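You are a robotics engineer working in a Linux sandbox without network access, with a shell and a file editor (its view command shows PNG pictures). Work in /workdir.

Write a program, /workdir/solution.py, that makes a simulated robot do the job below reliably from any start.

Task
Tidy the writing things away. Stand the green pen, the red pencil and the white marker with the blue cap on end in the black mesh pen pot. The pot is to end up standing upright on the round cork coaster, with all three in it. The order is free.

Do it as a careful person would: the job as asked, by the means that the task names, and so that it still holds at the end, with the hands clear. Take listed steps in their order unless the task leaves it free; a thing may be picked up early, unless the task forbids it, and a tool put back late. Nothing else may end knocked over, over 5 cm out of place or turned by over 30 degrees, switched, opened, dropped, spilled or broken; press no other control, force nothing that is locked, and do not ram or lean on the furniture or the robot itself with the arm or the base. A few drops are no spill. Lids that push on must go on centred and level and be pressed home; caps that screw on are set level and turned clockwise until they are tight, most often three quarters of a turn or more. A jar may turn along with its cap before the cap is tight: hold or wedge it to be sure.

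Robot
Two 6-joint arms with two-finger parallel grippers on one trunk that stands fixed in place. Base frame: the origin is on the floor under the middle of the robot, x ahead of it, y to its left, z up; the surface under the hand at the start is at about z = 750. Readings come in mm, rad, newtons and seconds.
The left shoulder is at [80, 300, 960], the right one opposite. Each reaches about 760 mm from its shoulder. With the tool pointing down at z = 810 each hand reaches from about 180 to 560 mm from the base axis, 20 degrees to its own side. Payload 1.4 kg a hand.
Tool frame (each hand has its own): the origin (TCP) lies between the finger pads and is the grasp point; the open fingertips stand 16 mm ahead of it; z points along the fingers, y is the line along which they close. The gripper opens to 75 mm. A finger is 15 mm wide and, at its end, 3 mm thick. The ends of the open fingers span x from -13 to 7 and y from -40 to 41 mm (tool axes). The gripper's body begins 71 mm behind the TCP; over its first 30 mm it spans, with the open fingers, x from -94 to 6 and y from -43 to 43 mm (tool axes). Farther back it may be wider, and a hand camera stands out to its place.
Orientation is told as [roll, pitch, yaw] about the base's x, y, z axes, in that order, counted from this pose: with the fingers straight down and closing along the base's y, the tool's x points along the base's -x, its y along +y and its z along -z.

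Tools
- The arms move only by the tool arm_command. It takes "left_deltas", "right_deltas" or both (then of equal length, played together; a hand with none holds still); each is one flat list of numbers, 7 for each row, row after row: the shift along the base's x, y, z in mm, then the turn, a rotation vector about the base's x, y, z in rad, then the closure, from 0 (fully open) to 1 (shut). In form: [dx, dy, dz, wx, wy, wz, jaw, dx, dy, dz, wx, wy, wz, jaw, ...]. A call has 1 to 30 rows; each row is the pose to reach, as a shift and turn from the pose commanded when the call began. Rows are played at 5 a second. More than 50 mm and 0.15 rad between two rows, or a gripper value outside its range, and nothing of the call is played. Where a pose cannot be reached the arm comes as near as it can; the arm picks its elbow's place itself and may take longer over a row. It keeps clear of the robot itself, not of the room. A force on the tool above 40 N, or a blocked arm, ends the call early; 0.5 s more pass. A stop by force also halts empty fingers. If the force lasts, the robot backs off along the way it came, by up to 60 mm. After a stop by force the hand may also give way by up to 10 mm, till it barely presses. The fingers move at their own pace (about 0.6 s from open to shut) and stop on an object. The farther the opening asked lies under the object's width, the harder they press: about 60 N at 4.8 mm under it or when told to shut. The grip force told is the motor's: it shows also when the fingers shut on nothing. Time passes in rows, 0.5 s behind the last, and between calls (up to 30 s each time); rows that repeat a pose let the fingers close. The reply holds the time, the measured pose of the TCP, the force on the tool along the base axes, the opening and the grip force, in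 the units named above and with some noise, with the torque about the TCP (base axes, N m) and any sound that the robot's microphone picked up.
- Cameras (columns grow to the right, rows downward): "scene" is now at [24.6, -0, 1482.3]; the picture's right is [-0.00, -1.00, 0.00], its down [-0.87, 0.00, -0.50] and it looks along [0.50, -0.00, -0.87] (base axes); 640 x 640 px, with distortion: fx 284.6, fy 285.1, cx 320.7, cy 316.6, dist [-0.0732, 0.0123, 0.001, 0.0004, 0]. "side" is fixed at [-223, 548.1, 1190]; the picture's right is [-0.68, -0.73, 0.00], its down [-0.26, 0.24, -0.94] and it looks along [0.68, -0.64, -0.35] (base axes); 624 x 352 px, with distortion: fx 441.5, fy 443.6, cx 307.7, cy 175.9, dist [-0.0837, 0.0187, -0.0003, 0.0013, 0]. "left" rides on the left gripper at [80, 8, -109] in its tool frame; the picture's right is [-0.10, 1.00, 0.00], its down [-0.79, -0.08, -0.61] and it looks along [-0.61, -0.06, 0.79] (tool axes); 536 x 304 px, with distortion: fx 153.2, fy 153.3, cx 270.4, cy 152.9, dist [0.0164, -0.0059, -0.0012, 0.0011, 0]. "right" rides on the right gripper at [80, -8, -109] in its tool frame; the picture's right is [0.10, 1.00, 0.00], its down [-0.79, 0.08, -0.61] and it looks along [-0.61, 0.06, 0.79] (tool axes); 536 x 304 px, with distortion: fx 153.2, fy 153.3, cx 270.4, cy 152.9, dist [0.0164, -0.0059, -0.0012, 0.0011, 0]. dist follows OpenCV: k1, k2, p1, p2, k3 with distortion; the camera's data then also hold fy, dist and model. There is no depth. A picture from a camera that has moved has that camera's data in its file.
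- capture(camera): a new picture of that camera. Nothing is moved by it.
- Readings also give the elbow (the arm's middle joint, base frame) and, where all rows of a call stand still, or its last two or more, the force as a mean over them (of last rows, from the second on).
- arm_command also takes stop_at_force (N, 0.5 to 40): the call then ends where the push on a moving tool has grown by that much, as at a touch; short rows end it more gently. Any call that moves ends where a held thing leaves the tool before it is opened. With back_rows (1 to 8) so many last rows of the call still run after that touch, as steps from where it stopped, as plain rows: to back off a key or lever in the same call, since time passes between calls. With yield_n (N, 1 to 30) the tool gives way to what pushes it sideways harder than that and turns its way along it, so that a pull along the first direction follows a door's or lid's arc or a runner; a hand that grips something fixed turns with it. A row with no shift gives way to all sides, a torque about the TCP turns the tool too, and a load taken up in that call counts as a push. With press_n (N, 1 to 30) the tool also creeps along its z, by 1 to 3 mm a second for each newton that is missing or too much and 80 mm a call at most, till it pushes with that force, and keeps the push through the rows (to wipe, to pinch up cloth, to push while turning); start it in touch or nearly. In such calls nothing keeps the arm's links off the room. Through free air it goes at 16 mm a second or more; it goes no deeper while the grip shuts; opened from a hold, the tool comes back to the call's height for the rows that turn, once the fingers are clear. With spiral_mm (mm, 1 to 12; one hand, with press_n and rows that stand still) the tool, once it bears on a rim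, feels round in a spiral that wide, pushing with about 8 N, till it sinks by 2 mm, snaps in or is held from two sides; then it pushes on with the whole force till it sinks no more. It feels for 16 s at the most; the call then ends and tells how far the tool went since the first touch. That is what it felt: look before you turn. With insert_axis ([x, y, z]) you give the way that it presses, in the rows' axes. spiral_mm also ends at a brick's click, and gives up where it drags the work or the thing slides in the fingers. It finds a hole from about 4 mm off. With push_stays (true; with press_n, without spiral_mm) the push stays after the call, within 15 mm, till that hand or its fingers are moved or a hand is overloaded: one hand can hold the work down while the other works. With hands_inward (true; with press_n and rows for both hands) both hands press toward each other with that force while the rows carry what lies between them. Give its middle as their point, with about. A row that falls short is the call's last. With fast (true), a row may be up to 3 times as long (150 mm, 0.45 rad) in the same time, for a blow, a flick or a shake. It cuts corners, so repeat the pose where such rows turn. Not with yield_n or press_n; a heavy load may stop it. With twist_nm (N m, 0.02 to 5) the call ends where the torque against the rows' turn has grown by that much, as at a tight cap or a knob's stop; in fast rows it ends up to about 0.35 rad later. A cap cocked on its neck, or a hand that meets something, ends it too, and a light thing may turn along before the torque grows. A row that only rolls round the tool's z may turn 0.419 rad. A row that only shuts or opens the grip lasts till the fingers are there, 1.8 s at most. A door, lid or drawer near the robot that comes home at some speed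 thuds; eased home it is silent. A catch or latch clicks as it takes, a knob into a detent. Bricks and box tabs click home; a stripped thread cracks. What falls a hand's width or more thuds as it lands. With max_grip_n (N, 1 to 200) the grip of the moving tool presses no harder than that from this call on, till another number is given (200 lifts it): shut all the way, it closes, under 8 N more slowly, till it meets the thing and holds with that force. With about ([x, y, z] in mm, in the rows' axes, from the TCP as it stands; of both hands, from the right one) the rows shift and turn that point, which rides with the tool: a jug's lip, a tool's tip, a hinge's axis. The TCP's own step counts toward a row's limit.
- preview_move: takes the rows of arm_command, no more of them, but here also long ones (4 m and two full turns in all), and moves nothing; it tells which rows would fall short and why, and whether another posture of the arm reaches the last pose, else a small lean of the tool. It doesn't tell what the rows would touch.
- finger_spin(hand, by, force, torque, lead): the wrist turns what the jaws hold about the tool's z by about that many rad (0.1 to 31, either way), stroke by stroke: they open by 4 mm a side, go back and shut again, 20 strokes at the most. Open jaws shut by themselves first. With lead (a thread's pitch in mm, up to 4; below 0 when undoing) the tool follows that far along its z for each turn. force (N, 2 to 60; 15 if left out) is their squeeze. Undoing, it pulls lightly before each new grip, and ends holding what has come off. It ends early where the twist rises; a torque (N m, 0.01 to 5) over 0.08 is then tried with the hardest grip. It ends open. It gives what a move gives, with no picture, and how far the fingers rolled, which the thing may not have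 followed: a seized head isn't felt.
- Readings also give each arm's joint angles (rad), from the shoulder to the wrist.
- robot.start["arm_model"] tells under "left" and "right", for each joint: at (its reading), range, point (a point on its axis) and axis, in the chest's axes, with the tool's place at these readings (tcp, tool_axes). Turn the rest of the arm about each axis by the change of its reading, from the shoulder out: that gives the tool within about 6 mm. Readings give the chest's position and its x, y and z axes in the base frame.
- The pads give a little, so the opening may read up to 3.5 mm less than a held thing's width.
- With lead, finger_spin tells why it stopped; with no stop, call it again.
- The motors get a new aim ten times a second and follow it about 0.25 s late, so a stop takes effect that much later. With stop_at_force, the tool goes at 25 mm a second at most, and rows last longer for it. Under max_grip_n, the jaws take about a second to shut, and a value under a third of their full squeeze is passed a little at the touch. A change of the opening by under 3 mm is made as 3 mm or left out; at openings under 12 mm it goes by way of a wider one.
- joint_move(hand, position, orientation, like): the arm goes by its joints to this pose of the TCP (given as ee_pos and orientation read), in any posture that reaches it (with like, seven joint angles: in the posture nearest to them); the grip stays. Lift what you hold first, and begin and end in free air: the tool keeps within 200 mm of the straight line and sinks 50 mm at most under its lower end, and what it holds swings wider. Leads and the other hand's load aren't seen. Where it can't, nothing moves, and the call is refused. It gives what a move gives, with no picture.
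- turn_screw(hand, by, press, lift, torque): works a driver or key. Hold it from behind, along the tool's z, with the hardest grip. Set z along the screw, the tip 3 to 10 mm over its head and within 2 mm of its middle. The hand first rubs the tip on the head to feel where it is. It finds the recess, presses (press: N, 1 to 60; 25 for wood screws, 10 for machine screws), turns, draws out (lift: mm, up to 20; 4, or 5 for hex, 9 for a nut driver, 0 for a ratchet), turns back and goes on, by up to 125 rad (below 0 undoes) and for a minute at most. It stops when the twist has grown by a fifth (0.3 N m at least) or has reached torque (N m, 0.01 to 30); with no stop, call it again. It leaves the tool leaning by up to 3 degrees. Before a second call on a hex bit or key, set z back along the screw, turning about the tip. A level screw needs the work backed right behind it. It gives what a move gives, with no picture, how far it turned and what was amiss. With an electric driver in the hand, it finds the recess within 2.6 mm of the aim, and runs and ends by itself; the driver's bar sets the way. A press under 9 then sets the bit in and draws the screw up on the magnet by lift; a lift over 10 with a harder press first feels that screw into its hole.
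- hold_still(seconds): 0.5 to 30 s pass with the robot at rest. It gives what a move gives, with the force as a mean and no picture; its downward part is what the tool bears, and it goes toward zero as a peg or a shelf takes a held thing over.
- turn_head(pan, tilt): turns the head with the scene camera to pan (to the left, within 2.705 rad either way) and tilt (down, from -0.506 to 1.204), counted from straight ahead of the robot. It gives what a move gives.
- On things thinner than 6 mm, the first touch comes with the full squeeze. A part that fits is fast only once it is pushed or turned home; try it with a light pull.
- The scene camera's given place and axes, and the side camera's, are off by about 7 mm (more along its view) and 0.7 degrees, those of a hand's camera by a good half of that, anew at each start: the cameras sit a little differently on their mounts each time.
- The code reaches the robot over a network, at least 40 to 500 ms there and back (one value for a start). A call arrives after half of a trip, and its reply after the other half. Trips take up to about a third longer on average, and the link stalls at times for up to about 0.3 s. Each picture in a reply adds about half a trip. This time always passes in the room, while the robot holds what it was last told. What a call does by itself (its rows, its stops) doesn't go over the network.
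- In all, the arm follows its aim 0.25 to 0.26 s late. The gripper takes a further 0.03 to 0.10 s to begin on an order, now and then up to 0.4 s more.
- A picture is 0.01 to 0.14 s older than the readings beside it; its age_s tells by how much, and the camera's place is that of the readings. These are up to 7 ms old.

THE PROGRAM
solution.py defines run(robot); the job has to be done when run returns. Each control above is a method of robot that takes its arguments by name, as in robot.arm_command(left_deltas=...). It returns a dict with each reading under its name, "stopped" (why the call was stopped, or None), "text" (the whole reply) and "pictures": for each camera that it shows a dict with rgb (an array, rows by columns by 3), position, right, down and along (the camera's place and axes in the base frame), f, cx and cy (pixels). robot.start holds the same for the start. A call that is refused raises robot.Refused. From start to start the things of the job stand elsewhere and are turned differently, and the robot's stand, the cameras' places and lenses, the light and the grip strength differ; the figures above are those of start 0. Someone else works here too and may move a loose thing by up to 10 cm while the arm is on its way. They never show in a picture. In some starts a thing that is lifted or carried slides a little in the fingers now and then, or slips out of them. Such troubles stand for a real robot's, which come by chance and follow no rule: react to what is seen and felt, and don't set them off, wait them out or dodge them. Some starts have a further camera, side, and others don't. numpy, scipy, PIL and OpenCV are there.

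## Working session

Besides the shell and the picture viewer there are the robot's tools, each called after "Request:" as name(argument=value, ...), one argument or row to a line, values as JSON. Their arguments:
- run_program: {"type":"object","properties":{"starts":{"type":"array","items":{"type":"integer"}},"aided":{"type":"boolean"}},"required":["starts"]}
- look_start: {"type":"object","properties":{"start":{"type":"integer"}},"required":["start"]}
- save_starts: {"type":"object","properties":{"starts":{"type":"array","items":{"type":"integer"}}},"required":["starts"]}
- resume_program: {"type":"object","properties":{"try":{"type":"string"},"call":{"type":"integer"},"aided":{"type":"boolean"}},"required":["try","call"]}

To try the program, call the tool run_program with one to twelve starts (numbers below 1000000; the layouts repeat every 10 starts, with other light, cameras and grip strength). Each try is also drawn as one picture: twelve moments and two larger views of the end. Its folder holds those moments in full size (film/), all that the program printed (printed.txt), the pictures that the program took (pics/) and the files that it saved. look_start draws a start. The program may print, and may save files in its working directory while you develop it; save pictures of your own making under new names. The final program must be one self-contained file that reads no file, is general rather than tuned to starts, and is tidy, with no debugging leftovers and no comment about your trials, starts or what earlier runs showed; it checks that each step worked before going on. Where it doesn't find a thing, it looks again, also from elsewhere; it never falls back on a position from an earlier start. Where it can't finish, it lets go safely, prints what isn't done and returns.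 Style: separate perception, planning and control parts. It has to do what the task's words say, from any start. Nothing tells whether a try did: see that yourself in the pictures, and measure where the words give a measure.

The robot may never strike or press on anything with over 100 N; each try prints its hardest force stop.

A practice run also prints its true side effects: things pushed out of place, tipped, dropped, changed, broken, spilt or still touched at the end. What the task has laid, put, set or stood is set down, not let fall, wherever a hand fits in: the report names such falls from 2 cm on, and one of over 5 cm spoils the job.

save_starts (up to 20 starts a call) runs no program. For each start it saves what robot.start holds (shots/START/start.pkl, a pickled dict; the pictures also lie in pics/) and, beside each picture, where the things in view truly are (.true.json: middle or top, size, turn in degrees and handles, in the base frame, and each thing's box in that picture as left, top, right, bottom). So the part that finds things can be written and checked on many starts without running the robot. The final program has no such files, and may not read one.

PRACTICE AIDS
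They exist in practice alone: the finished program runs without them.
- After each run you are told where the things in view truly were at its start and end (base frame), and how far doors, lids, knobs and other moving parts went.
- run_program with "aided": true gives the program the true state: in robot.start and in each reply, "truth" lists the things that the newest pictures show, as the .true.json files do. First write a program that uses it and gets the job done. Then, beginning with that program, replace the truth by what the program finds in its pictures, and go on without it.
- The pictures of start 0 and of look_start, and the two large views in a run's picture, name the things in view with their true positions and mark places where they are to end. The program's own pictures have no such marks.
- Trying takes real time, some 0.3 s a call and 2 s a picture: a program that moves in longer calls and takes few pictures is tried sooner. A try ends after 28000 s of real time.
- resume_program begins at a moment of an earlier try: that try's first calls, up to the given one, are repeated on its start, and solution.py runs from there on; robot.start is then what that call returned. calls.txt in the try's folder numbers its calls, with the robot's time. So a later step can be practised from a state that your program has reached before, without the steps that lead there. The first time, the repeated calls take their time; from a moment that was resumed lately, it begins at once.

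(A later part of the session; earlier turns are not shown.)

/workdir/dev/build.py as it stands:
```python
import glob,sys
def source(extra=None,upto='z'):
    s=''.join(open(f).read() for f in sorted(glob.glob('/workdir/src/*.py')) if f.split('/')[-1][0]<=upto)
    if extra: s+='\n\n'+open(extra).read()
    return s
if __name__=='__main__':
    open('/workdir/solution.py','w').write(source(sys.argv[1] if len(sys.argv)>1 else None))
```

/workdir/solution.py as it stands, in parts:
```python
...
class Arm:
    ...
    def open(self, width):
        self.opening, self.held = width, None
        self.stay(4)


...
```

```bash
cd /workdir; cat src/b_view.py src/c_desk.py src/e_calib.py
```

```text
# ======================================================================
# Perception: pictures
# ======================================================================

WOOD_HUE = np.array([0.0, 0.31, -0.56], np.float32)


def level_grid(low, high, step, z):
    """Points of a level raster; columns run along the base's x, rows along its y."""
    x, y = np.meshgrid(np.arange(low[0], high[0], step), np.arange(low[1], high[1], step))
    return np.stack([x, y, np.full_like(x, z)], -1)


def sample(image, pixels):
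    """Bilinear samples of an image at any array of pixels; zero outside."""
    flat = np.asarray(pixels, np.float32).reshape(-1, 2)
    padded = np.zeros((-(-len(flat) // 2048) * 2048, 2), np.float32)
    padded[:len(flat)] = flat
    out = cv2.remap(image, padded.reshape(-1, 2048, 2), None, cv2.INTER_LINEAR)
    return out.reshape((-1,) + image.shape[2:])[:len(flat)].reshape(np.shape(pixels)[:-1] + image.shape[2:])


def blur(image, sigma):
    return cv2.GaussianBlur(np.asarray(image, np.float32), (0, 0), sigma)


def masked_blur(image, mask, sigma):
    return blur(image * mask, sigma) / np.maximum(blur(mask, sigma), 1e-3)


def log_colour(rgb):
    """Brightness, red against green, and blue against red and green, as logarithms."""
    r, g, b = np.moveaxis(np.log(np.asarray(rgb, np.float32) + 8), -1, 0)
    return np.stack([0.35 * r + 0.5 * g + 0.15 * b, r - g, b - 0.5 * (r + g)], -1)


class View:
    """A picture with its lens and the camera's pose (axes: right, down, along)."""

    def __init__(self, picture):
        self.rgb = np.asarray(picture["rgb"])[..., :3].astype(np.float32)
        axes = np.column_stack([picture["right"], picture["down"], picture["along"]])
        self.pose = Pose(np.array(picture["position"], float), Rotation.from_matrix(axes).as_matrix())
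        self.focal = np.array([picture["f"], picture.get("fy", picture["f"])], float)
        self.centre = np.array([picture["cx"], picture["cy"]], float)
        self.dist = np.array(picture.get("dist", np.zeros(5)), float)
        self.size = np.array(self.rgb.shape[1::-1])
        self.widest = 1.3 * np.max(norm(self.plane_points(self.size * [[0, 0], [1, 0], [0, 1], [1, 1]]))) ** 2
        self.free_depth = np.full(self.rgb.shape[:2], 5000.0, np.float32)

    def distort(self, xy):
        k1, k2, p1, p2, k3 = self.dist[:5]
        x, y = xy[..., 0], xy[..., 1]
        r2 = x * x + y * y
        radial = 1 + r2 * (k1 + r2 * (k2 + r2 * k3))
        return np.stack([x * radial + 2 * p1 * x * y + p2 * (r2 + 2 * x * x),
                         y * radial + p1 * (r2 + 2 * y * y) + 2 * p2 * x * y], -1)

    def plane_points(self, pixels):
        wanted = (np.asarray(pixels, float) - self.centre) / self.focal
        xy = wanted.copy()
        for _ in range(12):
            xy += wanted - self.distort(xy)
        return xy

    def depth(self, points):
        return (points - self.pose.p) @ self.pose.R[:, 2]

    def pixel_size(self, points):
        """Millimetres that a pixel spans at these points."""
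        return np.maximum(self.depth(points), 1) / self.focal[0]

    def project(self, points, pose=None):
        """Pixels of base-frame points; far outside the picture for points out of view."""
        pose = pose or self.pose
        local = (np.asarray(points, float) - pose.p) @ pose.R
        depth = local[..., 2:]
        xy = local[..., :2] / np.maximum(depth, 1e-3)
        seen = (depth > 1) & (xy[..., :1] ** 2 + xy[..., 1:] ** 2 < self.widest)
        return np.where(seen, self.distort(np.where(seen, xy, 0)) * self.focal + self.centre, -1e4)

    def onto_level(self, pixels, z):
        """Where the rays of these pixels meet the level z; far away for rays that do not."""
        xy = self.plane_points(pixels)
        rays = np.concatenate([xy, np.ones_like(xy[..., :1])], -1) @ self.pose.R.T
        return self.pose.p + rays * (z - self.pose.p[2]) / np.minimum(rays[..., 2:], -1e-3)

    def hide_behind(self, parts, grow):
        """Notes that convex parts of the robot, given as points, cover what lies behind them."""
        for points in parts:
            pixels = self.project(points)
            seen = pixels[:, 0] > -1e3
            if seen.sum() >= 3:
                depth = max(float(np.percentile(self.depth(points[seen]), 60)), 30.0)
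                hull = cv2.convexHull(np.rint(pixels[seen]).astype(np.int32))
                cover = np.full_like(self.free_depth, 5000.0)
                cv2.fillConvexPoly(cover, hull, depth)
                cv2.polylines(cover, [hull], True, depth, 1 + 2 * int(min(grow * self.focal[0] / depth, 12)))
                np.minimum(self.free_depth, cover, out=self.free_depth)

    def sees(self, points, pixels=None):
        pixels = self.project(points) if pixels is None else pixels
        return sample(self.free_depth, pixels) > np.maximum(self.depth(points), 1)

    def uncovered(self, pixels):
        """Whether these pixels lie in the picture and show no part of the robot."""
        return sample(self.free_depth, pixels) > 4990

    @cached_property
    def colour(self):
        """Log colour with the wood's brightness at zero and the colour cast taken out."""
        colour = log_colour(self.rgb)
        desk = sample(colour, self.project(level_grid((330, -450), (620, 450), 4.0, DESK_Z))).reshape(-1, 3)
        for flat in (desk, colour[::2, ::2].reshape(-1, 3)):
            warm = (flat[:, 0] > 3.8) & (flat[:, 1] > 0.15) & (flat[:, 1] < 0.7) & (flat[:, 2] < -0.35)
            if warm.sum() > 600:
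                warm &= flat[:, 0] > np.percentile(flat[warm, 0], 80) - 0.35
                return colour - (np.median(flat[warm], axis=0) - WOOD_HUE) * np.float32([1, 0.8, 0.5])
        return colour - np.float32([np.log(140), 0, 0])

    @cached_property
    def marks(self):
        """For each colour of the things, how much each pixel looks like it (0 to 1)."""
        light, red, blue = np.moveaxis(blur(self.colour, 0.5), -1, 0)
        magenta, bright = blue + 1.5 * red, ramp(light, -2.0, -1.5)
        grey = ramp(np.hypot(red, 0.6 * blue), 0.3, 0.16)
        marks = {"red": ramp(red + 0.5 * blue, 0.13, 0.4) * ramp(red, 0.28, 0.42) * bright,
                 "pink": ramp(magenta, 0.02, 0.2) * ramp(light, -0.15, 0.05) * ramp(red, 0.12, 0.25),
                 "green": ramp(-magenta, 0.35, 0.85) * ramp(-red, -0.1, 0.15) * bright,
                 "blue": ramp(blue + 0.5 * red, 0.1, 0.35) * ramp(magenta, -0.12, 0.05) * ramp(red, 0.1, -0.05) * bright,
                 "white": grey * ramp(light, -0.75, -0.25),
                 "dark": ramp(light, -0.3, -0.75) * ramp(np.hypot(red, 0.6 * blue), 0.55, 0.35)}
        marks["reddish"] = np.minimum(marks["red"] + marks["pink"], 1)
        marks["reddish or glare"] = np.minimum(marks["reddish"] + marks["white"], 1)
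        return marks

    @cached_property
    def shade(self):
        """How much darker and greyer than the wood each pixel is."""
        light, red, blue = np.moveaxis(blur(self.colour, 0.6), -1, 0)
        return np.clip(-light + ramp(light, 0.1, -0.3) * np.minimum(0.7 * (blue - WOOD_HUE[2]), 0.4), -0.2, 1.4)

    @cached_property
    def wood(self):
        off = blur(self.colour, 1.0) - WOOD_HUE
        wood = (off[..., 0] > -0.6) & (np.abs(off[..., 1] - 0.02) < 0.2) & (np.abs(off[..., 2] + 0.02) < 0.33)
        return cv2.erode(wood.astype(np.float32), np.ones((3, 3)), borderValue=0)


# ======================================================================
# Perception: the desk's grain as a map that tells where a hand camera is
# ======================================================================

@dataclass(frozen=True)
class Fix:
    """A hand camera's pose from a match, and how the match depends on a step of the head camera.

    The pose would step by follows @ step; the misfit would grow by step' stiffness step - 2 pull' step.
    """
    pose: Pose
    match: float = 0.0
    follows: np.ndarray = None
    stiffness: np.ndarray = None
    pull: np.ndarray = None


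class DeskMap:
    """The bare wood as the head camera sees it; hand pictures are matched against it."""

    LOW, HIGH, STEP = (120.0, -700.0), (900.0, 700.0), 2.0
    PATCH, SEARCH = 16, 26
    COARSEST_PIXEL = 7.0

    def __init__(self, view):
        self.eye, self.points = view.pose.p, level_grid(self.LOW, self.HIGH, self.STEP, DESK_Z)
        self.grain, self.mask = self.read_grain(self.layers(view), view, view.pose, self.points)
        self.edge_point, self.inward = self.front_edge(view)
        self.keep(self.depth(self.points) > 2)

    def keep(self, part):
        self.grain, self.mask = self.grain * part, self.mask * part

    def front_edge(self, view):
        """A point of the desk's front edge and the level direction from there onto the desk."""
        near = self.points[(np.abs(self.points[..., 1]) < 380) & (self.points[..., 0] < 760)][::7]
        pixels = view.project(near)
        colour = sample(view.colour, pixels)
        top = (sample(view.wood, pixels) > 0.5) * ramp(colour[:, 0], -0.5, -0.2)
        floor = ramp(colour[:, 0], -0.35, -0.65)
        best = (-np.inf, None, None)
        for inward in heading(np.radians(np.arange(-50, 50.5, 1.0))):
            bins = ((near @ inward + 400) / 3).astype(int)
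            votes = np.bincount(bins, (top - floor) * view.uncovered(pixels), 500)
            rise = np.correlate(votes, np.r_[-np.linspace(0.3, 1, 20), np.linspace(1, 0.3, 20)], "same")
            best = max(best, (rise.max(), (3 * np.argmax(rise) - 400) * inward, inward), key=lambda b: b[0])
        return best[1:]

    def depth(self, points):
        """How far behind the desk's front edge these points lie."""
        return (points - self.edge_point) @ self.inward

    def sideways(self, points):
        """Where along the desk's front edge these points lie."""
        return points @ np.cross(UP, self.inward)

    def bare(self, points):
        """One where there is bare wood under these points, else zero."""
        return sample(self.mask, (points[..., :2] - self.LOW) / self.STEP)

    @staticmethod
    def layers(view):
        return np.dstack([blur(view.colour[..., 0], 0.5), view.wood * (view.free_depth > 4990)])

    def read_grain(self, layers, view, pose, points):
        seen = sample(layers, view.project(points, pose))
        reach = points - pose.p
        span = (reach @ pose.R[:, 2]) ** 2 / view.focal[0] / np.abs(reach[..., 2])
        mask = ((seen[..., 1] > 0.95) & (span < self.COARSEST_PIXEL)).astype(np.float32)
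        band = masked_blur(seen[..., 0], mask, 1.0) - masked_blur(seen[..., 0], mask, 5.0)
        band /= np.sqrt(masked_blur(band * band, mask, 10.0) + 0.012 ** 2)
        return np.clip(band, -2.5, 2.5) * mask, mask

    @staticmethod
    def drift(points, origin):
        """How a seen desk point moves with each of the six parts of a camera's step."""
        v = points - origin
        motion = np.concatenate([np.broadcast_to(np.eye(3), (len(v), 3, 3)), np.cross(np.eye(3), v[:, None])], 1)
        return motion[..., :2] - motion[..., 2:] * (v[:, None, :2] / v[:, None, 2:])

    def vote(self, layers, view, guess, spread):
        """Poses near the guess under which most patches of grain agree with the map."""
        grain, mask = self.read_grain(layers, view, guess, self.points)
        n, s = self.PATCH, self.SEARCH
        rows, cols = all_pairings(np.arange(n, mask.shape[0] - n, 20), np.arange(n, mask.shape[1] - n, 20))
        filled = cv2.blur(mask * (self.depth(self.points) > -30), (2 * n, 2 * n))[rows, cols] > 0.5
        if filled.sum() < 4:
            return []
        rows, cols = rows[filled], cols[filled]
        nearest = np.argsort(norm(self.points[rows, cols] - guess.p))[:70]
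        rows, cols = rows[nearest], cols[nearest]
        padded = np.pad(self.grain, n + s)
        maps = np.array([cv2.matchTemplate(padded[r:r + 2 * (n + s), c:c + 2 * (n + s)],
                                           grain[r - n:r + n, c - n:c + n], cv2.TM_CCORR) for r, c in zip(rows, cols)])
        maps = np.pad(np.maximum(maps / (4 * n * n), 0) ** 2, ((0, 0), (1, 1), (1, 1)))
        centres, sigma = self.points[rows, cols], np.repeat(spread, 3)
        random = np.random.default_rng(0)
        steps = random.normal(size=(12000, 6)) * sigma
        for slack, shrink in ((5, 0.25), (3, 0.1), (1, 0.04), (1, 0.0)):
            turns, origin = turn(steps[:, 3:]), guess.p + steps[:, :3]
            rays = (centres - guess.p) @ np.swapaxes(turns, 1, 2)
            hits = origin[:, None] + rays * ((DESK_Z - origin[:, None, 2]) / rays[..., 2])[..., None]
            cell = np.clip(np.rint((hits - centres)[..., :2] / self.STEP) + s + 1, 0, 2 * s + 2).astype(int)
            tolerant = ndimage.maximum_filter(maps, (1, slack, slack))
            order = np.argsort(-tolerant[np.arange(len(maps)), cell[..., 1], cell[..., 0]].sum(1))
            if shrink:
                steps = np.repeat(steps[order[:150]], 30, 0)
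                steps = steps + random.normal(size=steps.shape) * sigma * shrink
        taken = []
        for k in order[:600]:
            if len(taken) < 3 and all(np.abs(cell[k] - cell[other]).mean() > 2 for other in taken):
                taken.append(k)
        return [Pose(origin[k], turns[k] @ guess.R) for k in taken]

    def polish(self, layers, view, pose, guess, rounds):
        """Gauss-Newton alignment of the picture's grain with the map's."""
        _, mask = self.read_grain(layers, view, pose, self.points)
        rows, cols = np.nonzero(mask * self.mask)
        if len(rows) < 2000:
            return Fix(pose)
        box = np.s_[max(rows.min() - 5, 0):rows.max() + 6, max(cols.min() - 5, 0):cols.max() + 6]
        points, known = self.points[box], self.grain[box]
        prior = np.repeat([1 / 10.0, 1 / 0.08], 3) ** 2
        for _ in range(rounds):
            grain, mask = self.read_grain(layers, view, pose, points)
            both = cv2.erode(mask * self.mask[box], np.ones((3, 3))) > 0
            if both.sum() < 1500:
                return Fix(pose)
            along_y, along_x = np.gradient(0.5 * (grain + known), self.STEP)
            weight = 0.55 * np.clip(blur(grain * known, 8.0)[both], 0.05, 0.8)
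            slope = np.stack([along_x[both], along_y[both]], -1) * weight[:, None]
            misfit = (grain - known)[both] * weight
            by_hand = np.einsum("nij,nj->ni", self.drift(points[both], pose.p), slope)
            normal = by_hand.T @ by_hand + np.diag(prior)
            step = np.linalg.solve(normal, by_hand.T @ misfit + prior * pose.step_to(guess))
            pose = pose.nudged(1.4 * step)
            if np.abs(step[:3]).max() < 0.03:
                break
        by_head = np.einsum("nij,nj->ni", self.drift(points[both], self.eye), slope)
        follows = np.linalg.solve(by_hand.T @ by_hand, by_hand.T @ by_head)
        left = by_head - by_hand @ follows
        return Fix(pose, float(np.corrcoef(grain[both], known[both])[0, 1]), follows, left.T @ left, -left.T @ misfit)

    def locate(self, view, guess):
        """The fix of a hand camera that is thought to be near guess, or None."""
        layers = self.layers(view)
        spreads = ((5.0, 0.025), (14.0, 0.05))
        best = Fix(guess)
        for pose in itertools.chain.from_iterable(self.vote(layers, view, guess, spread) for spread in spreads):
            best = max(best, self.polish(layers, view, pose, guess, 8), key=lambda fix: fix.match)
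            if best.match > 0.55:
                break
        best = self.polish(layers, view, best.pose, guess, 12)
        return best if best.match > 0.45 else None


FINGER_OUTLINE = np.array([[6.5, 8.9, -20], [6, 4.3, 0], [5.4, 2.4, 16], [5.4, -0.2, 16],
                           [-6, -0.2, 16], [-19.3, -0.2, 0], [-32, -0.2, -20]])


def mount_shift(view, mount, width):
    """How far (tool axes) a hand camera sits from its given mount, by the fingers' outline; or None."""
    bright = ramp(view.colour[..., 0], -1.0, -0.3)
    corners = np.array([(FINGER_OUTLINE + [0, width / 2, 0]) * [1, side, 1] for side in (-1, 1)])
    shares = np.linspace(0.05, 0.95, 10)[:, None]

    def contrast(shifts):
        pixels = view.project(corners - shifts[:, None, None], mount)
        edges = np.diff(pixels, axis=2)
        outward = unit(edges[..., ::-1] * [1, -1]) * np.array([1, -1])[:, None, None]
        spots = pixels[:, :, :-1, None] + shares * edges[:, :, :, None]
        rise = sum(sample(bright, spots + gap * outward[:, :, :, None])
                   - sample(bright, spots - gap * outward[:, :, :, None]) for gap in (0.6, 1.4))
        return np.sum(rise.mean(-1) / 2 * norm(edges), (1, 2)) / np.sum(norm(edges), (1, 2))

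    seeds = np.column_stack(all_pairings(*[np.arange(-12, 12.1, 2.0)] * 3))
    shift, clarity = climb(contrast, seeds, np.full(3, 1.2))
    return shift if clarity > 0.55 else None


# ======================================================================
# Perception: where the hands and the head camera really are
# ======================================================================

class HandModel:
    """Learns from fixes how a hand's true pose differs from the one its motors read.

    The difference is a Gaussian process over the posture: steady joint offsets, offsets
    that wander with the posture, and a little play.
    """

    STEADY = np.array([0.012, 0.015, 0.02, 0.03, 0.03, 0.04])
    WANDER = np.array([0.003, 0.005, 0.006, 0.008, 0.008, 0.008])
    SPAN = np.array([1.0, 0.6, 0.6, 0.8, 0.8, 1.5])
    SHIFT = np.repeat([2.0, 0.004], 3)
    PLAY = np.repeat([0.7, 0.003], 3)

    def __init__(self, kinematics, given_mount):
        self.kin, self.given_mount = kinematics, given_mount
        self.mount_shifts, self.postures, self.fixes = [], [], []

    @property
    def mount(self):
        return self.given_mount.shifted(np.median(self.mount_shifts, axis=0) if self.mount_shifts else 0)

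    def learn(self, posture, fix):
        self.postures.append(posture)
        self.fixes.append(fix)

    def covariance(self, first, second):
        first, second = np.array(first), np.array(second)
        near = np.exp(-0.5 * norm((first[:, None] - second) / self.SPAN) ** 2)[..., None]
        spread = self.STEADY ** 2 + near * self.WANDER ** 2
        a, b = (self.kin.jacobian(q, self.given_mount.p) for q in (first, second))
        joints = np.einsum("nik,nmk,mjk->nimj", a, spread, b) + np.diag(self.SHIFT ** 2)[:, None]
        return joints.reshape(6 * len(first), 6 * len(second))

    def evidence(self):
        """The camera's errors seen so far, and their covariance."""
        mount = self.mount
        errors = [(self.kin.pose(q) @ mount).step_to(fix.pose) for q, fix in zip(self.postures, self.fixes)]
        play = np.diag(np.tile(self.PLAY ** 2, len(errors)))
        return np.concatenate(errors), self.covariance(self.postures, self.postures) + play

    def camera(self, posture):
        """The camera's true pose at these readings."""
        read = self.kin.pose(posture) @ self.mount
        if not self.fixes:
            return read
        errors, covariance = self.evidence()
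        return read.nudged(self.covariance([posture], self.postures) @ np.linalg.solve(covariance, errors))

    def tool(self, posture):
        return self.camera(posture) @ self.mount.inverse()


def head_correction(models, head_pose, so_far):
    """The step of the head camera that best squares its picture with the hands' pictures and readings."""
    spread = head_pose.R @ np.diag([4.0, 4.0, 8.0]) ** 2 @ head_pose.R.T
    normal = np.linalg.inv(np.block([[spread, np.zeros((3, 3))], [np.zeros((3, 3)), 0.008 ** 2 * np.eye(3)]]))
    pull = -normal @ so_far
    for model in models:
        if model.fixes:
            errors, covariance = model.evidence()
            follows = np.concatenate([fix.follows for fix in model.fixes])
            weighed = np.linalg.solve(covariance, follows).T
            normal += weighed @ follows + sum(fix.stiffness for fix in model.fixes)
            pull += sum(fix.pull for fix in model.fixes) - weighed @ errors
    step = np.linalg.solve(normal, pull)
    for model in models:
        model.fixes = [replace(fix, pose=fix.pose.nudged(fix.follows @ step), pull=fix.pull - fix.stiffness @ step)
                       for fix in model.fixes]
    return step
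```

```bash
cd /workdir; cat src/d_things.py; cat dev/s3.txt dev/s4.txt | cut -c1-330
```

```text
# ======================================================================
# Perception: finding the things in located pictures
# ======================================================================

@lru_cache(None)
def band_stations(kind):
    """For each band, places along the rod with their lengths; negative just beyond its ends."""
    stations = []
    for colour, start, end, radius, weight in kind.bands:
        count = int(np.ceil((end - start) / 2.5))
        inside = start + (np.arange(count) + 0.5) * (end - start) / count
        beyond = np.array([s for s in (start - 4, start - 2, end + 2, end + 4)
                           if not any(c == colour and a - 3 < s < b + 3 and a != start for c, a, b, _, _ in kind.bands)])
        lengths = np.r_[np.full(count, (end - start) / count), np.full(len(beyond), -2.0)]
        stations.append((colour, np.r_[inside, beyond], lengths, radius, weight))
    return stations


def rod_match(view, kind, backs, axes, pot=None):
    """For many poses of a rod: a score, the length of its telling colour that is seen, and that is in view."""
    score, seen, in_view = np.zeros((3, len(backs)))
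    axes, side = axes[:, None], unit(np.cross(axes, backs - view.pose.p))[:, None]
    for colour, s, lengths, radius, weight in band_stations(kind):
        points = backs[:, None] + s[:, None] * axes
        cosine = np.sum(unit(points - view.pose.p) * axes, -1)
        slant = np.sqrt(np.maximum(1 - cosine ** 2, 0.05))
        points = points + (0.8 * radius * cosine / slant)[..., None] * axes
        pixels = view.project(points)
        outline = view.project(points + radius * side) - pixels
        half, across = np.minimum(norm(outline), 30)[..., None], unit(outline)
        inner, outer = np.maximum(0.8 * half - 1.0, 0.25 * half) * across, (1.1 * half + 1.2) * across
        mark = view.marks["reddish or glare" if colour == "reddish" and pot is None else colour]
        core = (sample(mark, pixels) + sample(mark, pixels + inner) + sample(mark, pixels - inner)) / 3
        flank = (sample(mark, pixels + outer) + sample(mark, pixels - outer)) / 2
        shown = view.sees(points, pixels) * slant
        doubt = 0.25 if pot is None else np.where(behind_mesh(view, points, pot), 0.05, 0.2)
        gain = np.where(lengths > 0, core - 0.7 * flank - doubt, core - flank)
        score += weight * np.sum(shown * gain * lengths, 1)
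        if colour == kind.bands[0][0]:
            seen += np.sum(shown * np.clip(2 * (core - flank), 0, 1) * lengths.clip(0), 1)
            in_view += np.sum(shown * lengths.clip(0), 1)
    return score, seen, in_view


def behind_mesh(view, points, pot):
    """Whether the pot's wall stands between the camera and points in or near the pot."""
    sight = view.pose.p - points
    below = pot[2] + POT_HEIGHT - points[..., 2]
    crossing = points + sight * (below / np.maximum(sight[..., 2], 1))[..., None]
    return (below > 0) & (norm(crossing[..., :2] - pot[:2]) > POT_INSIDE)


@dataclass(frozen=True)
class Sighting:
    """A rod as found, with its score and how many mm of its colour each view saw and could have seen."""
    rod: Rod
    score: float
    seen: np.ndarray
    in_view: np.ndarray

    def convincing(self, length, share):
        return self.seen.max() >= length and self.seen.sum() >= share * self.in_view.sum()


def fit_rod(views, kind, poses, seeds, sigma, penalty, pot=None):
    """The best rod among those that poses(parameters) gives; plain colours count as far as the telling one backs them."""
    def score(params):
        total, seen, _ = np.sum([rod_match(view, kind, *poses(params), pot) for view in views], 0)
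        return np.minimum(total, 0.2 * total + 1.6 * seen + 10) - penalty(params)

    params, value = climb(score, seeds, np.array(sigma, float), rounds=11)
    backs, axes = poses(params[None])
    _, seen, in_view = np.array([rod_match(view, kind, backs, axes, pot) for view in views])[..., 0].T
    return Sighting(Rod(kind, backs[0], axes[0]), value, seen, in_view)


def moved_penalty(backs, axes, near):
    """What it counts against these poses that they are not that of the rod near."""
    if near is None:
        return 0.0
    fronts = backs + near.kind.length * axes
    return 15 * ramp(np.maximum(norm(backs - near.ends[0]), norm(fronts - near.ends[1])), 6, 30)


def find_lying(views, kind, within, near=None):
    """A rod that lies on the desk where within(points) holds; only close to the rod near, if given."""
    level, random = DESK_Z + kind.radius, np.random.default_rng(2)
    colour = kind.bands[0][0]
    places = np.concatenate([np.arange(start, end) for c, start, end, _, _ in kind.bands if c == colour])
    seeds = [np.empty((0, 3))] if near is None else [[[*near.middle[:2], bearing(near.axis)]]]
    for view in views:
        pixels = np.argwhere(view.marks[colour] > 0.35)[:, ::-1]
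        points = view.onto_level(pixels, level)
        points = points[within(points) & (near is None or norm(points - near.middle) < 260)]
        if len(points) < 5:
            continue
        points = points[np.unique(np.rint(points[:, :2] / 3), axis=0, return_index=True)[1]]
        first = points[random.integers(len(points), size=900)]
        around = cKDTree(points).query_ball_point(first, 0.7 * kind.length)
        second = points[[random.choice(found) for found in around]]
        angle = bearing(second - first) + np.pi * random.integers(2, size=len(first))
        middle = first + (kind.length / 2 - random.choice(places, len(first)))[:, None] * heading(angle)
        seeds.append(np.column_stack([middle[:, :2], angle]))
    seeds = np.concatenate(seeds)
    if not len(seeds):
        return None

    def poses(params):
        axes = heading(params[:, 2])
        return at_height(params, level) - axes * kind.length / 2, axes

    def search(seeds):
        return fit_rod(views, kind, poses, seeds, (3, 3, 0.04), lambda params: moved_penalty(*poses(params), near))

    found = search(seeds)
    offsets = np.arange(-kind.length / 2, kind.length / 2, 3.0)
    turned = np.column_stack([found.rod.at(kind.length / 2 + offsets)[:, :2], np.full_like(offsets, bearing(-found.rod.axis))])
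    found = max(found, search(turned), key=lambda f: f.score)
    return found if found.convincing(25 if near is None else 12, 0.45) and found.score > 15 else None


def find_potted(views, kind, pot, near=None):
    """A rod that stands on the pot's floor and comes out through its mouth, or None; in doubt, as the rod near does."""
    room, random = POT_INSIDE - kind.radius + 1.5, np.random.default_rng(3)
    floor, rise = pot[2] + POT_FLOOR + 0.4 * kind.radius, POT_HEIGHT - POT_FLOOR - 0.4 * kind.radius
    foot = heading(random.uniform(0, 2 * np.pi, 2500)) * room * random.uniform(0, 1, (2500, 1)) ** 0.35
    mouth = heading(random.uniform(0, 2 * np.pi, 2500)) * room * random.uniform(0, 1, (2500, 1)) ** 0.15
    seeds = np.column_stack([foot[:, :2], mouth[:, :2]])

    def search(back_down):
        def poses(params):
            feet = at_height(pot[:2] + params[:, :2], floor)
            axes = unit(at_height(params[:, 2:] - params[:, :2], rise))
            return (feet, axes) if back_down else (feet + axes * kind.length, -axes)

        def penalty(params):
            outside = np.maximum(norm(params.reshape(-1, 2, 2)) - room, 0)
            return 4 * np.sum(outside ** 2, 1) + moved_penalty(*poses(params), near)

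        return fit_rod(views, kind, poses, seeds, (4, 4, 3, 3), penalty, pot)

    found = max(search(True), search(False), key=lambda f: f.score)
    return found if found.convincing(12, 0.2) and found.score > 10 else None


def find_held(views, tool, held, pot):
    """The rod in the fingers, which may have slid or swung from where it was held; or None."""
    station = -held.back @ held.axis
    across = np.cross(held.axis, [0, 1, 0])
    spread = np.array([5, 4, 3.5, 0.15, 0.035])

    def poses(params):
        along, out, aside, swing, skew = params.T[..., None]
        axes = unit(np.cos(swing) * held.axis + np.sin(swing) * across + skew * [0, 1, 0])
        backs = held.at(station) + out * across + aside * [0, 1, 0] - (station + along) * axes
        return tool.apply(backs), axes @ tool.R.T

    random = np.random.default_rng(5)
    seeds = random.normal(size=(3000, 5)) * spread * random.choice([0.4, 1.5, 4], (3000, 1)) ** [1, 0, 0, 1, 0]
    found = fit_rod(views, held.kind, poses, seeds, spread * [0.7, 0.5, 0.5, 0.2, 0.5],
                    lambda params: np.log1p((params / spread) ** 2) @ [4, 4.5, 4.5, 2, 4.5], pot)
    return found if found.convincing(4, 0.25) and found.score > 15 else None


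RIM_BAND, FOOT_BAND = (39.0, 92.0, 2.0, 5.5), (38.8, 4.0, 2.0, 8.0)


def band_outline(view, pots, ring, band):
    """Where a band (radius, level, thickness, height) of the pot shows: pixels, outward normals, half widths.

    A pot is given by its place and by how far its axis leans toward x and y.
    """
    radius, level, thickness, height = band
    axis = unit(at_height(pots[:, 3:], 1.0))[:, None]
    middle = pots[:, None, :3] + level * axis
    points = middle + radius * (ring - np.sum(ring * axis, -1)[..., None] * UP)
    pixels = view.project(points)
    outward = unit(np.roll(pixels, -1, 1) - np.roll(pixels, 1, 1))[..., ::-1] * [1, -1]
    outward *= np.sign(np.sum(outward * (pixels - view.project(middle)), -1))[..., None]
    half = sum(np.abs(np.sum((view.project(points + reach / 2) - pixels) * outward, -1))
               for reach in (thickness * ring, height * axis))
    return pixels, outward, np.minimum(half, 20)[..., None]


def pot_match(view, pots, count):
    """How well the dark rim and the dark foot of a pot show at these places, and the share in view."""
    ring = circle(1.0, count)

    def edge(pixels, outward, half):
        inner = sample(view.shade, pixels + np.maximum(half - 0.9, 0) * outward)
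        outer = sample(view.shade, pixels + (half + 1.0) * outward)
        shown = view.uncovered(pixels)
        return np.mean([shown * np.clip(inner - outer, -0.4, 0.7) * ramp(inner, 0.2, 0.7), shown], -1)

    pixels, outward, half = band_outline(view, pots, ring, RIM_BAND)
    rim = edge(pixels, outward, half) + edge(pixels, -outward, half)
    match, shown = 0.3 * rim + 0.4 * edge(*band_outline(view, pots, ring, FOOT_BAND))
    floor = view.project(pots[:, None, :3] + circle(24.0, 8) + POT_FLOOR * UP)
    filled = view.uncovered(floor) * (ramp(sample(view.shade, floor), 0.3, 0.7) - 0.6)
    return 2 * match + 0.3 * filled.mean(1), shown


def fit_pot(views, pots, seeds, sigma, penalty=None):
    """The best pot among those that pots(parameters) gives, if it is plain to see."""
    def score(params, count=48):
        total = sum(pot_match(view, pots(params), count)[0] for view in views)
        return total - penalty(params) if penalty else total

    if len(seeds) > 600:
        seeds = seeds[np.argsort(-score(seeds, 12))[:600]]
    pot = pots(climb(score, seeds, np.array(sigma, float))[0][None])
    match, shown = np.array([pot_match(view, pot, 48) for view in views])[..., 0].T
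    fit_pot.last = (match, shown)
    return pot[0] if shown.max() > 0.45 and match.sum() > 0.45 * shown.sum() else None


def find_pot(views, places, ground):
    """The middle of the underside of a pot that stands near one of the places, or None."""
    def pots(params):
        return np.column_stack([params, ground(params), np.zeros_like(params)])

    pot = fit_pot(views, pots, places[:, :2], (2, 2))
    return None if pot is None else pot[:3]


def find_carried_pot(views, near):
    """A pot in the air close to the place near: its place and its lean, or None."""
    spread = np.array([6, 6, 6, 0.05, 0.05])
    seeds = np.random.default_rng(4).normal(size=(2500, 5)) * spread
    return fit_pot(views, lambda params: params + np.r_[near, 0, 0], seeds, spread / 3,
                   lambda params: 0.004 * norm(params / spread) ** 2)


def behind_pot(view, points, pot, height=POT_HEIGHT):
    """Whether the pot, if it had this height, would stand between the camera and points on the desk."""
    sight = view.pose.p - points
    foot, mouth = (points + sight * np.maximum(level - points[..., 2:], 0) / sight[..., 2:]
                   for level in (pot[2], pot[2] + height))
    return segment_distance(pot[:2], foot[..., :2], mouth[..., :2]) < POT_RADIUS + 2


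def coaster_match(view, places, count, pot):
    """How well the edge of a cork disc shows at these places, and the share of it in view."""
    light, red, blue = np.moveaxis(blur(view.colour, 0.6), -1, 0)
    cork = 1.2 * light - 8 * red
    plain = ramp(np.abs(red - 0.25), 0.22, 0.12) * ramp(np.abs(blue + 0.53), 0.36, 0.22)
    ring = circle(1.0, count)
    gap = (1.5 + 0.9 * view.pixel_size(places))[:, None, None]
    inner, outer = (view.project(places[:, None] + (COASTER_RADIUS + side * gap) * ring) for side in (-1, 1))
    shown = view.uncovered(inner) & view.uncovered(outer) & (sample(view.marks["dark"], inner) < 0.5)
    if pot is not None:
        shown &= ~behind_pot(view, places[:, None] + COASTER_RADIUS * ring, pot)
    step = np.clip(sample(cork, inner) - sample(cork, outer), -0.6, 1.0)
    sharpness = ramp(view.pixel_size(places), 5.0, 1.5)
    step *= sample(plain, inner) * ramp(sample(red, outer), 0.55, 0.45)
    return np.mean(shown * (step - 0.25), 1) * sharpness, shown.mean(1) * sharpness


def find_coaster(views, seeds, pot=None):
    """The middle of the coaster's top, near one of the seeds, or None.  The pot may hide a part of it."""
    def match(params, count=72):
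        places = at_height(params, DESK_Z + COASTER_HEIGHT)
        return np.sum([coaster_match(view, places, count, pot) for view in views], 0)

    seeds = seeds[:, :2]
    if len(seeds) > 600:
        seeds = seeds[np.argsort(-match(seeds, 16)[0])[:600]]
    place, score = climb(lambda params: match(params)[0], seeds, np.full(2, 2.0), rounds=7)
    find_coaster.last = match(place[None])[:, 0]
    return at_height(place, DESK_Z + COASTER_HEIGHT) if score > 0.06 + 0.1 * match(place[None])[1, 0] else None


def within_reach(desk, points):
    """Whether points lie over the strip of the desk where the things of the job can be."""
    depth = desk.depth(points)
    return (depth > -70) & (depth < 400) & (norm(points[..., :2]) < 820) & (np.abs(points[..., 1]) < 560)


def places_around(point, reach, step):
    return point + level_grid((-reach, -reach), (reach + 0.1, reach + 0.1), step, 0).reshape(-1, 3)


def desk_places(desk):
    places = desk.points[::2, ::2].reshape(-1, 3)
    return places[within_reach(desk, places) & (desk.depth(places) > 10)]


def mirage(lying, views, pot):
    """Whether what seems a lying rod may be one in the pot, seen against the desk."""
    order = np.argsort(lying.seen)
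    confirmed = len(views) > 1 and lying.seen[order[-2]] > 12
    in_line = behind_pot(views[order[-1]], lying.rod.middle, pot, lying.rod.kind.length)
    return lying.rod.distance(pot) < POT_RADIUS - 8 or (in_line and not confirmed)


def read_scene(views, desk, last):
    """All that the views show, and what has to be presumed from the last scene."""
    pot = find_pot(views, desk_places(desk), last.ground)
    scene = Scene(coaster=find_coaster(views, desk_places(desk), pot))
    if pot is not None:
        if scene.coaster is None and last.coaster is not None and norm(pot - last.coaster) < COASTER_RADIUS:
            scene.coaster = last.coaster
            scene.presumed.add("coaster")
        pot = scene.pot = find_pot(views, places_around(pot, 10, 2), scene.ground)
    for kind in KINDS:
        lying, potted = find_lying(views, kind, lambda points: within_reach(desk, points)), None
        if pot is not None:
            lying = None if lying and mirage(lying, views, pot) else lying
            potted = find_potted(views, kind, pot)
        if potted and not (lying and lying.score > potted.score):
            scene.potted[kind] = potted.rod
        elif lying:
            scene.lying[kind] = lying.rod
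        elif pot is not None and kind in last.potted:
            scene.potted[kind] = last.potted[kind].shifted(pot - last.pot)
            scene.presumed.add(kind.name)
    return scene
20 (0, -200, 45) FAIL ['the marker is not in the pot', ('pot', ([ 393., -250.]), [633, 317]), ('co', ([ 393., -250.]), [633, 317]), ('marker', ([681.,  -3.]), [673, 670], 'rad 0.63', 'depth 233', 'pot 328')] pLn NOLOOK pRl pRl cRs pLn cRc ['slip pen', 'slip pencil', 'moved marker']   6
68 (50, 350, -45) FAIL ['the pencil is not in the pot', ('pot', ([571.,  19.]), [565, 586]), ('co', ([571.,  19.]), [565, 586]), ('pencil', ([716., -84.]), [743, 672], 'rad 1.00', 'depth 247', 'pot 147')] pLr pLr pLr pLn cLc ['slip marker', 'slip marker', 'moved pencil']   7
80 (0, -200, 45) FAIL ['the marker is not in the pot', ('pot', ([ 450., -197.]), [620, 384]), ('co', ([ 450., -197.]), [620, 384]), ('marker', ([621., -17.]), [627, 610], 'rad 0.55', 'depth 201', 'pot 200')] pLn pRl cRc []   4
110 (-150, 0, 0) FAIL ['the marker is not in the pot', ('pot', ([ 598., -145.]), [682, 541]), ('co', ([ 598., -145.]), [682, 541]), ('marker', ([606., 243.]), [529, 756], 'rad 0.19', 'depth 206', 'pot 321')] pLn pRl cRc []   3
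166 (0, -200, 45) FAIL ['the marker is not in the pot', ('pot', ([ 368., -321.]), [685, 289]), ('co', ([ 368., -321.]), [685, 289]), ('marker', ([614., -84.]), [657, 576], 'rad 0.56', 'depth 243', 'pot 288')] pRn NOLOOK pRl cRc []   3
206 (-150, 0, 0) FAIL ['the marker is not in the pot', ('pot', ([651., -75.]), [683, 613]), ('co', ([651., -75.]), [683, 613]), ('marker', ([630., 205.]), [558, 746], 'rad 0.37', 'depth 230', 'pot 214')] pLn pRl cRc ['moved coaster']   3
13 (0, -200, 45) FAIL ['the pen is not in the pot', ('pot', ([ 366., -283.]), [649, 286]), ('co', ([ 366., -283.]), [649, 286]), ('pen', ([636.,  19.]), [623, 641], 'rad 0.59', 'depth 186', 'pot 366')] pLr NOLOOK pLr NOLOOK pRl cRc ['slip marker']   4
45 (0, -200, 45) FAIL ['the marker is not in the pot', 'the pencil is not in the pot', ('pot', ([ 510., -135.]), [611, 460]), ('co', ([ 510., -135.]), [611, 460]), ('marker', ([628.,  78.]), [592, 666], 'rad 0.02', 'depth 139', 'pot 176'), ('pencil', ([ 173., -241.]), [549, 110], 'rad 0.62', 'depth 43', 'pot 329')] pLn pLn cRc [
67 (0, 300, -45) FAIL ['the pencil is not in the pot', ('pot', ([603.,  49.]), [580, 629]), ('co', ([603.,  49.]), [580, 629]), ('pencil', ([687., -50.]), [701, 657], 'rad 0.78', 'depth 201', 'pot 122')] pLr pLn cLc ['moved pencil']   3
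75 (-100, 100, 0) FAIL ['the marker is not in the pot', ('pot', ([571., -46.]), [601, 553]), ('co', ([571., -46.]), [601, 553]), ('marker', ([590., 270.]), [511, 765], 'rad 0.07', 'depth 240', 'pot 249')] pLn pRl cRc []   3
109 (-150, 0, 0) FAIL ['the pen is not in the pot', ('pot', ([ 642., -138.]), [712, 585]), ('co', ([ 642., -138.]), [712, 585]), ('pen', ([660., 114.]), [609, 712], 'rad 0.38', 'depth 260', 'pot 200')] pLr pLn pRl cLs pLr cRc ['slip marker', 'slip pen']   5
129 (-150, 0, 0) FAIL ['the marker is not in the pot', ('pot', ([ 624., -121.]), [687, 572]), ('co', ([ 624., -121.]), [687, 572]), ('marker', ([627., 111.]), [579, 684], 'rad 0.39', 'depth 227', 'pot 186')] pLn pRl cLs pLl cRc ['slip pencil']   6
135 (50, 350, -45) FAIL ['the pot is not on the middle of the coaster', ('pot', ([400.,  -0.]), [439, 439]), ('co', ([644., -16.]), [646, 631])] pLr pLn pRl cLs cLs cLs ['moved pencil']   7
145 (50, 350, -45) FAIL ['the pot is not on the middle of the coaster', ('pot', ([372.,  28.]), [399, 439]), ('co', ([630., -39.]), [646, 609])] pLr pLr pLn pLn cRs pLl cRc cRc cRc cRc cRc cRc ['moved pot', 'slip marker', 'slip pen'] ["no free place on the pot's rim", "no free place on the pot's rim", "no free place on the pot's
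58 (50, 350, -45) FAIL ['the pencil is not in the pot', ('pot', ([529.,  94.]), [494, 598]), ('co', ([529.,  94.]), [494, 598]), ('pencil', ([ 718., -154.]), [783, 654], 'rad 0.53', 'depth 199', 'pot 273')] pLr pLr pRn pRn cLc ['slip marker', 'moved pencil'] ['no free route for the right arm']  9
78 (-50, -50, 0) FAIL ['the pen is not in the pot', ('pot', ([533., -31.]), [561, 527]), ('co', ([533., -31.]), [561, 527]), ('pen', ([580., 131.]), [528, 660], 'rad 0.34', 'depth 280', 'pot 103')] pLr pLn pRl cLs pLr cLc ['moved pencil', 'slip marker', 'slip pen']   7
90 (-100, 100, 0) FAIL ['the pot is not on the middle of the coaster', ('pot', ([536., -59.]), [580, 516]), ('co', ([ 582., -255.]), [749, 504])] pLr pLr pLn pRl ['slip marker', 'moved pen']   4
118 (-100, 50, 0) FAIL ['the pot is not on the middle of the coaster', ('pot', ([436.,  98.]), [409, 534]), ('co', ([ 648., -134.]), [715, 592])] pLr pRl sLn pLn cRc cRc cRc cRc cRc cRc cRc cRc ['moved coaster'] ["no free place on the pot's rim", "no free place on the pot's rim", "no free place on the pot's rim"]  25
204 (0, 300, -45) FAIL ['the pencil is not in the pot', ('pot', ([628.,  23.]), [614, 636]), ('co', ([628.,  23.]), [614, 636]), ('pencil', ([596., -45.]), [620, 575], 'rad 0.58', 'depth 139', 'pot 75')] pLr pLn pLn cLc ['slip pen']   4
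208 (0, -200, 45) FAIL ['the marker is not in the pot', ('pot', ([ 350., -289.]), [648, 270]), ('co', ([ 350., -289.]), [648, 270]), ('marker', ([636.,  12.]), [626, 638], 'rad 0.81', 'depth 191', 'pot 398')] pLn pRl cRc []   3
31 (-150, 0, 0) FAIL ['the marker is not in the pot', 'the pot is not on the middle of the coaster', ('pot', ([484., -92.]), [563, 454]), ('co', ([674.,  20.]), [657, 674]), ('marker', ([562., 112.]), [518, 634], 'rad 0.07', 'depth 162', 'pot 151')] pLn pRl cLs cRs cRs ['moved coaster']   5
53 (0, 300, -45) FAIL ['the pot is not on the middle of the coaster', ('pot', ([396.,  76.]), [387, 491]), ('co', ([661.,  32.]), [640, 669])] pLr pLn cLs pLl pLl cLs cLs [] ['no free route for the left arm']  9
71 (50, 400, -45) FAIL ['the pencil is not in the pot', ('pot', ([607., -46.]), [630, 585]), ('co', ([607., -46.]), [630, 585]), ('pencil', ([ 641., -151.]), [720, 580], 'rad 0.74', 'depth 146', 'pot 85')] pLr pLn cRc []  {'furniture': -1} 5
99 (50, 400, -45) FAIL ['the pot is not on the middle of the coaster', ('pot', ([384.,  12.]), [419, 436]), ('co', ([650., -28.]), [658, 632])] pLr pLr pLn sRl pLl cLs cRs cRs ['slip marker']  {'furniture': -1} 10
121 (-100, 50, 0) FAIL ['the pen is not in the pot', ('pot', ([ 533., -141.]), [632, 480]), ('co', ([ 533., -141.]), [632, 480]), ('pen', ([607., -80.]), [650, 571], 'rad 0.41', 'depth 257', 'pot 95')] pLr pLn pRl sRr pLr cRc ['moved pot', 'slip pen'] ['the marker cannot go into the pot as it is held']  5
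133 (50, 350, -45) FAIL ['the pot is not on the middle of the coaster', ('pot', ([332.,  68.]), [343, 446]), ('co', ([630., -24.]), [638, 616])] pLr pLr pLn pRl cLs pLr cRc cRc cRc cRc cRc cRc ['slip marker', 'slip marker'] ["no free place on the pot's rim", "no free place on the pot's rim", "no free place on the pot's rim"]  38
137 (50, 350, -45) FAIL ['the pencil is not in the pot', ('pot', ([618., -23.]), [628, 605]), ('co', ([618., -23.]), [628, 605]), ('pencil', ([ 642., -170.]), [733, 577], 'rad 0.36', 'depth 134', 'pot 71')] pLr pLn cRc []   4
169 (0, -200, 45) FAIL ['the marker is not in the pot', ('pot', ([ 405., -286.]), [670, 325]), ('co', ([ 405., -286.]), [670, 325]), ('marker', ([626.,  73.]), [591, 661], 'rad 0.40', 'depth 141', 'pot 356')] pLn pRl pRl cLs pLn cRc ['slip pen', 'slip pencil']   6
```

```bash
cd /workdir; python3 dev/build.py dev/rec.py && python3 -c "
import ast;ast.parse(open('solution.py').read());print('ok')"; cat dev/lib.py dev/ev.py; cat dev/jumps.py dev/lead.py dev/land.py
```

```text
ok
import sys,pickle,time,json,glob,os
sys.path.insert(0,'/workdir/dev')
import build
open('/workdir/dev/_all.py','w').write(build.source())
from _all import *
from PIL import Image
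np.set_printoptions(suppress=True,linewidth=200,precision=2)
def readpose(rep,h):
    return Pose(np.array(rep[h+'_ee_pos'],float), Rotation.from_euler('xyz',rep[h+'_orientation']).as_matrix()@TOOL_DOWN)
def start(s): return pickle.load(open(f'/workdir/shots/{s}/start.pkl','rb'))
def truth(s):
    th={}
    for f in glob.glob(f'/workdir/shots/{s}/pics/*.true.json'):
        for t in json.load(open(f))['things']: th[t['name']]=t
    return th
def save(a,f='/workdir/dev/a.png'): Image.fromarray(np.clip(a,0,255).astype(np.uint8)).save(f)
from draw import *
import _all
KN={k.name:k for k in KINDS}
TN={'marker':'marker pen','pen':'pen','pencil':'pencil'}
class Run:
    def __init__(s,n):
        a,_,b=str(n).partition('_');s.d=glob.glob(f'/workdir/runs/{int(a):03d}_start{b or chr(42)}')[0]
        s.log=pickle.load(open(s.d+'/log.pkl','rb'))
        s.ev,s.models,s.head_step=pickle.load(open(s.d+'/events.pkl','rb'))
    def un(s,x):
        if isinstance(x,tuple):
            if x[0]=='View':
                v=View(s.log[x[1]][2]['pictures'][x[2]]);v.pose=Pose(x[3],x[4]);v.call,v.camera=x[1],x[2]
                v.free_depth=cv2.imdecode(x[5],cv2.IMREAD_UNCHANGED).astype(np.float32);return v
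            if x[0]=='Kind': return KN[x[1]]
            if x[0]=='Arm': return dict(hand=x[1],pose=s.un(x[2]),width=x[3],held=s.un(x[4]))
            if x[0]=='Data':
                c=getattr(_all,x[1],None);f={k:s.un(v) for k,v in x[2].items()}
                try: return c(**f)
                except Exception: return f
            if x[0]=='Dict': return {s.un(k):s.un(v) for k,v in x[1]}
        if isinstance(x,list): return [s.un(v) for v in x]
        return x
    def events(s,*names,lo=0,hi=1e9):
        for e in s.ev:
            if (not names or e['name'] in names) and lo<=e['at']<=hi: yield {k:s.un(v) for k,v in e.items()}
    def truth(s,at,back=3):
        th={}
        for i in range(max(at-back,0),min(at,len(s.log))):
            r=s.log[i][2]
            if isinstance(r,dict):
                for t in r.get('truth') or []: th[t['name']]=t
        return th
from ev import *
for n in sys.argv[1:]:
    r=Run(n);last={}
    for i,(nm,k,rep) in enumerate(r.log):
        if not isinstance(rep,dict): continue
        for t in rep.get('truth') or []:
            c=np.array(t['centre'])
            if t['name'] in last:
                d=norm(c-last[t['name']]);flat=abs(c[2]-last[t['name']][2])<2
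                if d>8 and flat and (c[2]<762 or (t['name']=='pen pot' and c[2]<806)): print(n,i,nm,t['name'],last[t['name']],c)
            last[t['name']]=c
from ev import *
out={}
for n in sys.argv[1:]:
    r=Run(n);es=[e for e in r.ev if e['name'] in('touch_down','grip','open','slide')]
    for i,e in enumerate(es):
        if e['name']=='touch_down' and i+2<len(es) and es[i+2]['name']=='slide' and es[i+2].get('after') and e.get('after'):
            a0=r.un(e['args'])[0];a1=r.un(e['after'])[0];a2=r.un(es[i+1]['after'])[0];a3=r.un(es[i+2]['after'])[0];g=r.un(es[i+2]['args'][1])
            typ='pick' if es[i+1]['name']=='grip' else 'ins' if a0['held'] else 'pot'
            reach=norm(a1['pose'].p[:2]-[80,300 if a1['hand']=='left' else -300])
            out.setdefault(typ,[]).append([reach,a1['pose'].p[2]-a0['pose'].p[2],a2['pose'].p[2]-a1['pose'].p[2],*(a3['pose'].p-g.p)])
for t,v in out.items():
    v=np.array(v);print(t,len(v),'reach, crept, sank, miss xyz');print(v.mean(0),v.std(0),v.min(0),v.max(0),sep='\n');print('slope',np.polyfit(v[:,0],v[:,5],1),np.corrcoef(v[:,0],v[:,5])[0,1],np.corrcoef(v[:,1],v[:,5])[0,1])
from ev import *
rows=[]
for n in sys.argv[1:]:
    r=Run(n);ev=r.ev
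    for i,e in enumerate(ev):
        if e['name']!='carry_pot': continue
        sub=[x for x in ev[i+1:] if x['at']<e.get('end',1e9)]
        fc=[x for x in sub if x['name']=='find_carried_pot'][-1];found=fc['result']
        sl=[x for x in sub if x['name']=='slide' and x['at']>=fc['at']][0];a0=r.un(sl['args'])[0]['pose']
        td=[x for x in sub if x['name']=='touch_down'][-1];a1=r.un(td['after'])[0]['pose']
        co=[x for x in sub if x['name']=='find_coaster'][-1]['result']
        rs=[x for x in ev[i+1:] if x['name']=='read_scene'][0];sc=r.un(rs['result'])
        pred=a1.apply(a0.inverse().apply(found[:3]))
        th=r.truth(rs['at'],5);true=np.array(th['pen pot']['centre'])-th['coaster']['centre']
        out=unit(at_height(a1.p-pred,0))[:2]
        rows.append([*(sc.pot-sc.coaster-(pred-co))[:2],*(98*found[3:]),*(true[:2]-(pred-co)[:2])])
        print(n,'lean',98*found[3:],'lean·out',round(98*found[3:]@out,1),'aim err',(found[:3]-co)[:2],'setdown drift',(pred-found[:3])[:2],'| seen',(sc.pot-sc.coaster)[:2],'true',true[:2])
R=np.array(rows);L=R[:,2:4].ravel()
for Y in (R[:,:2].ravel(),R[:,4:].ravel()):
    k=L@Y/(L@L);print(k,Y.std(),(Y-k*L).std())
```

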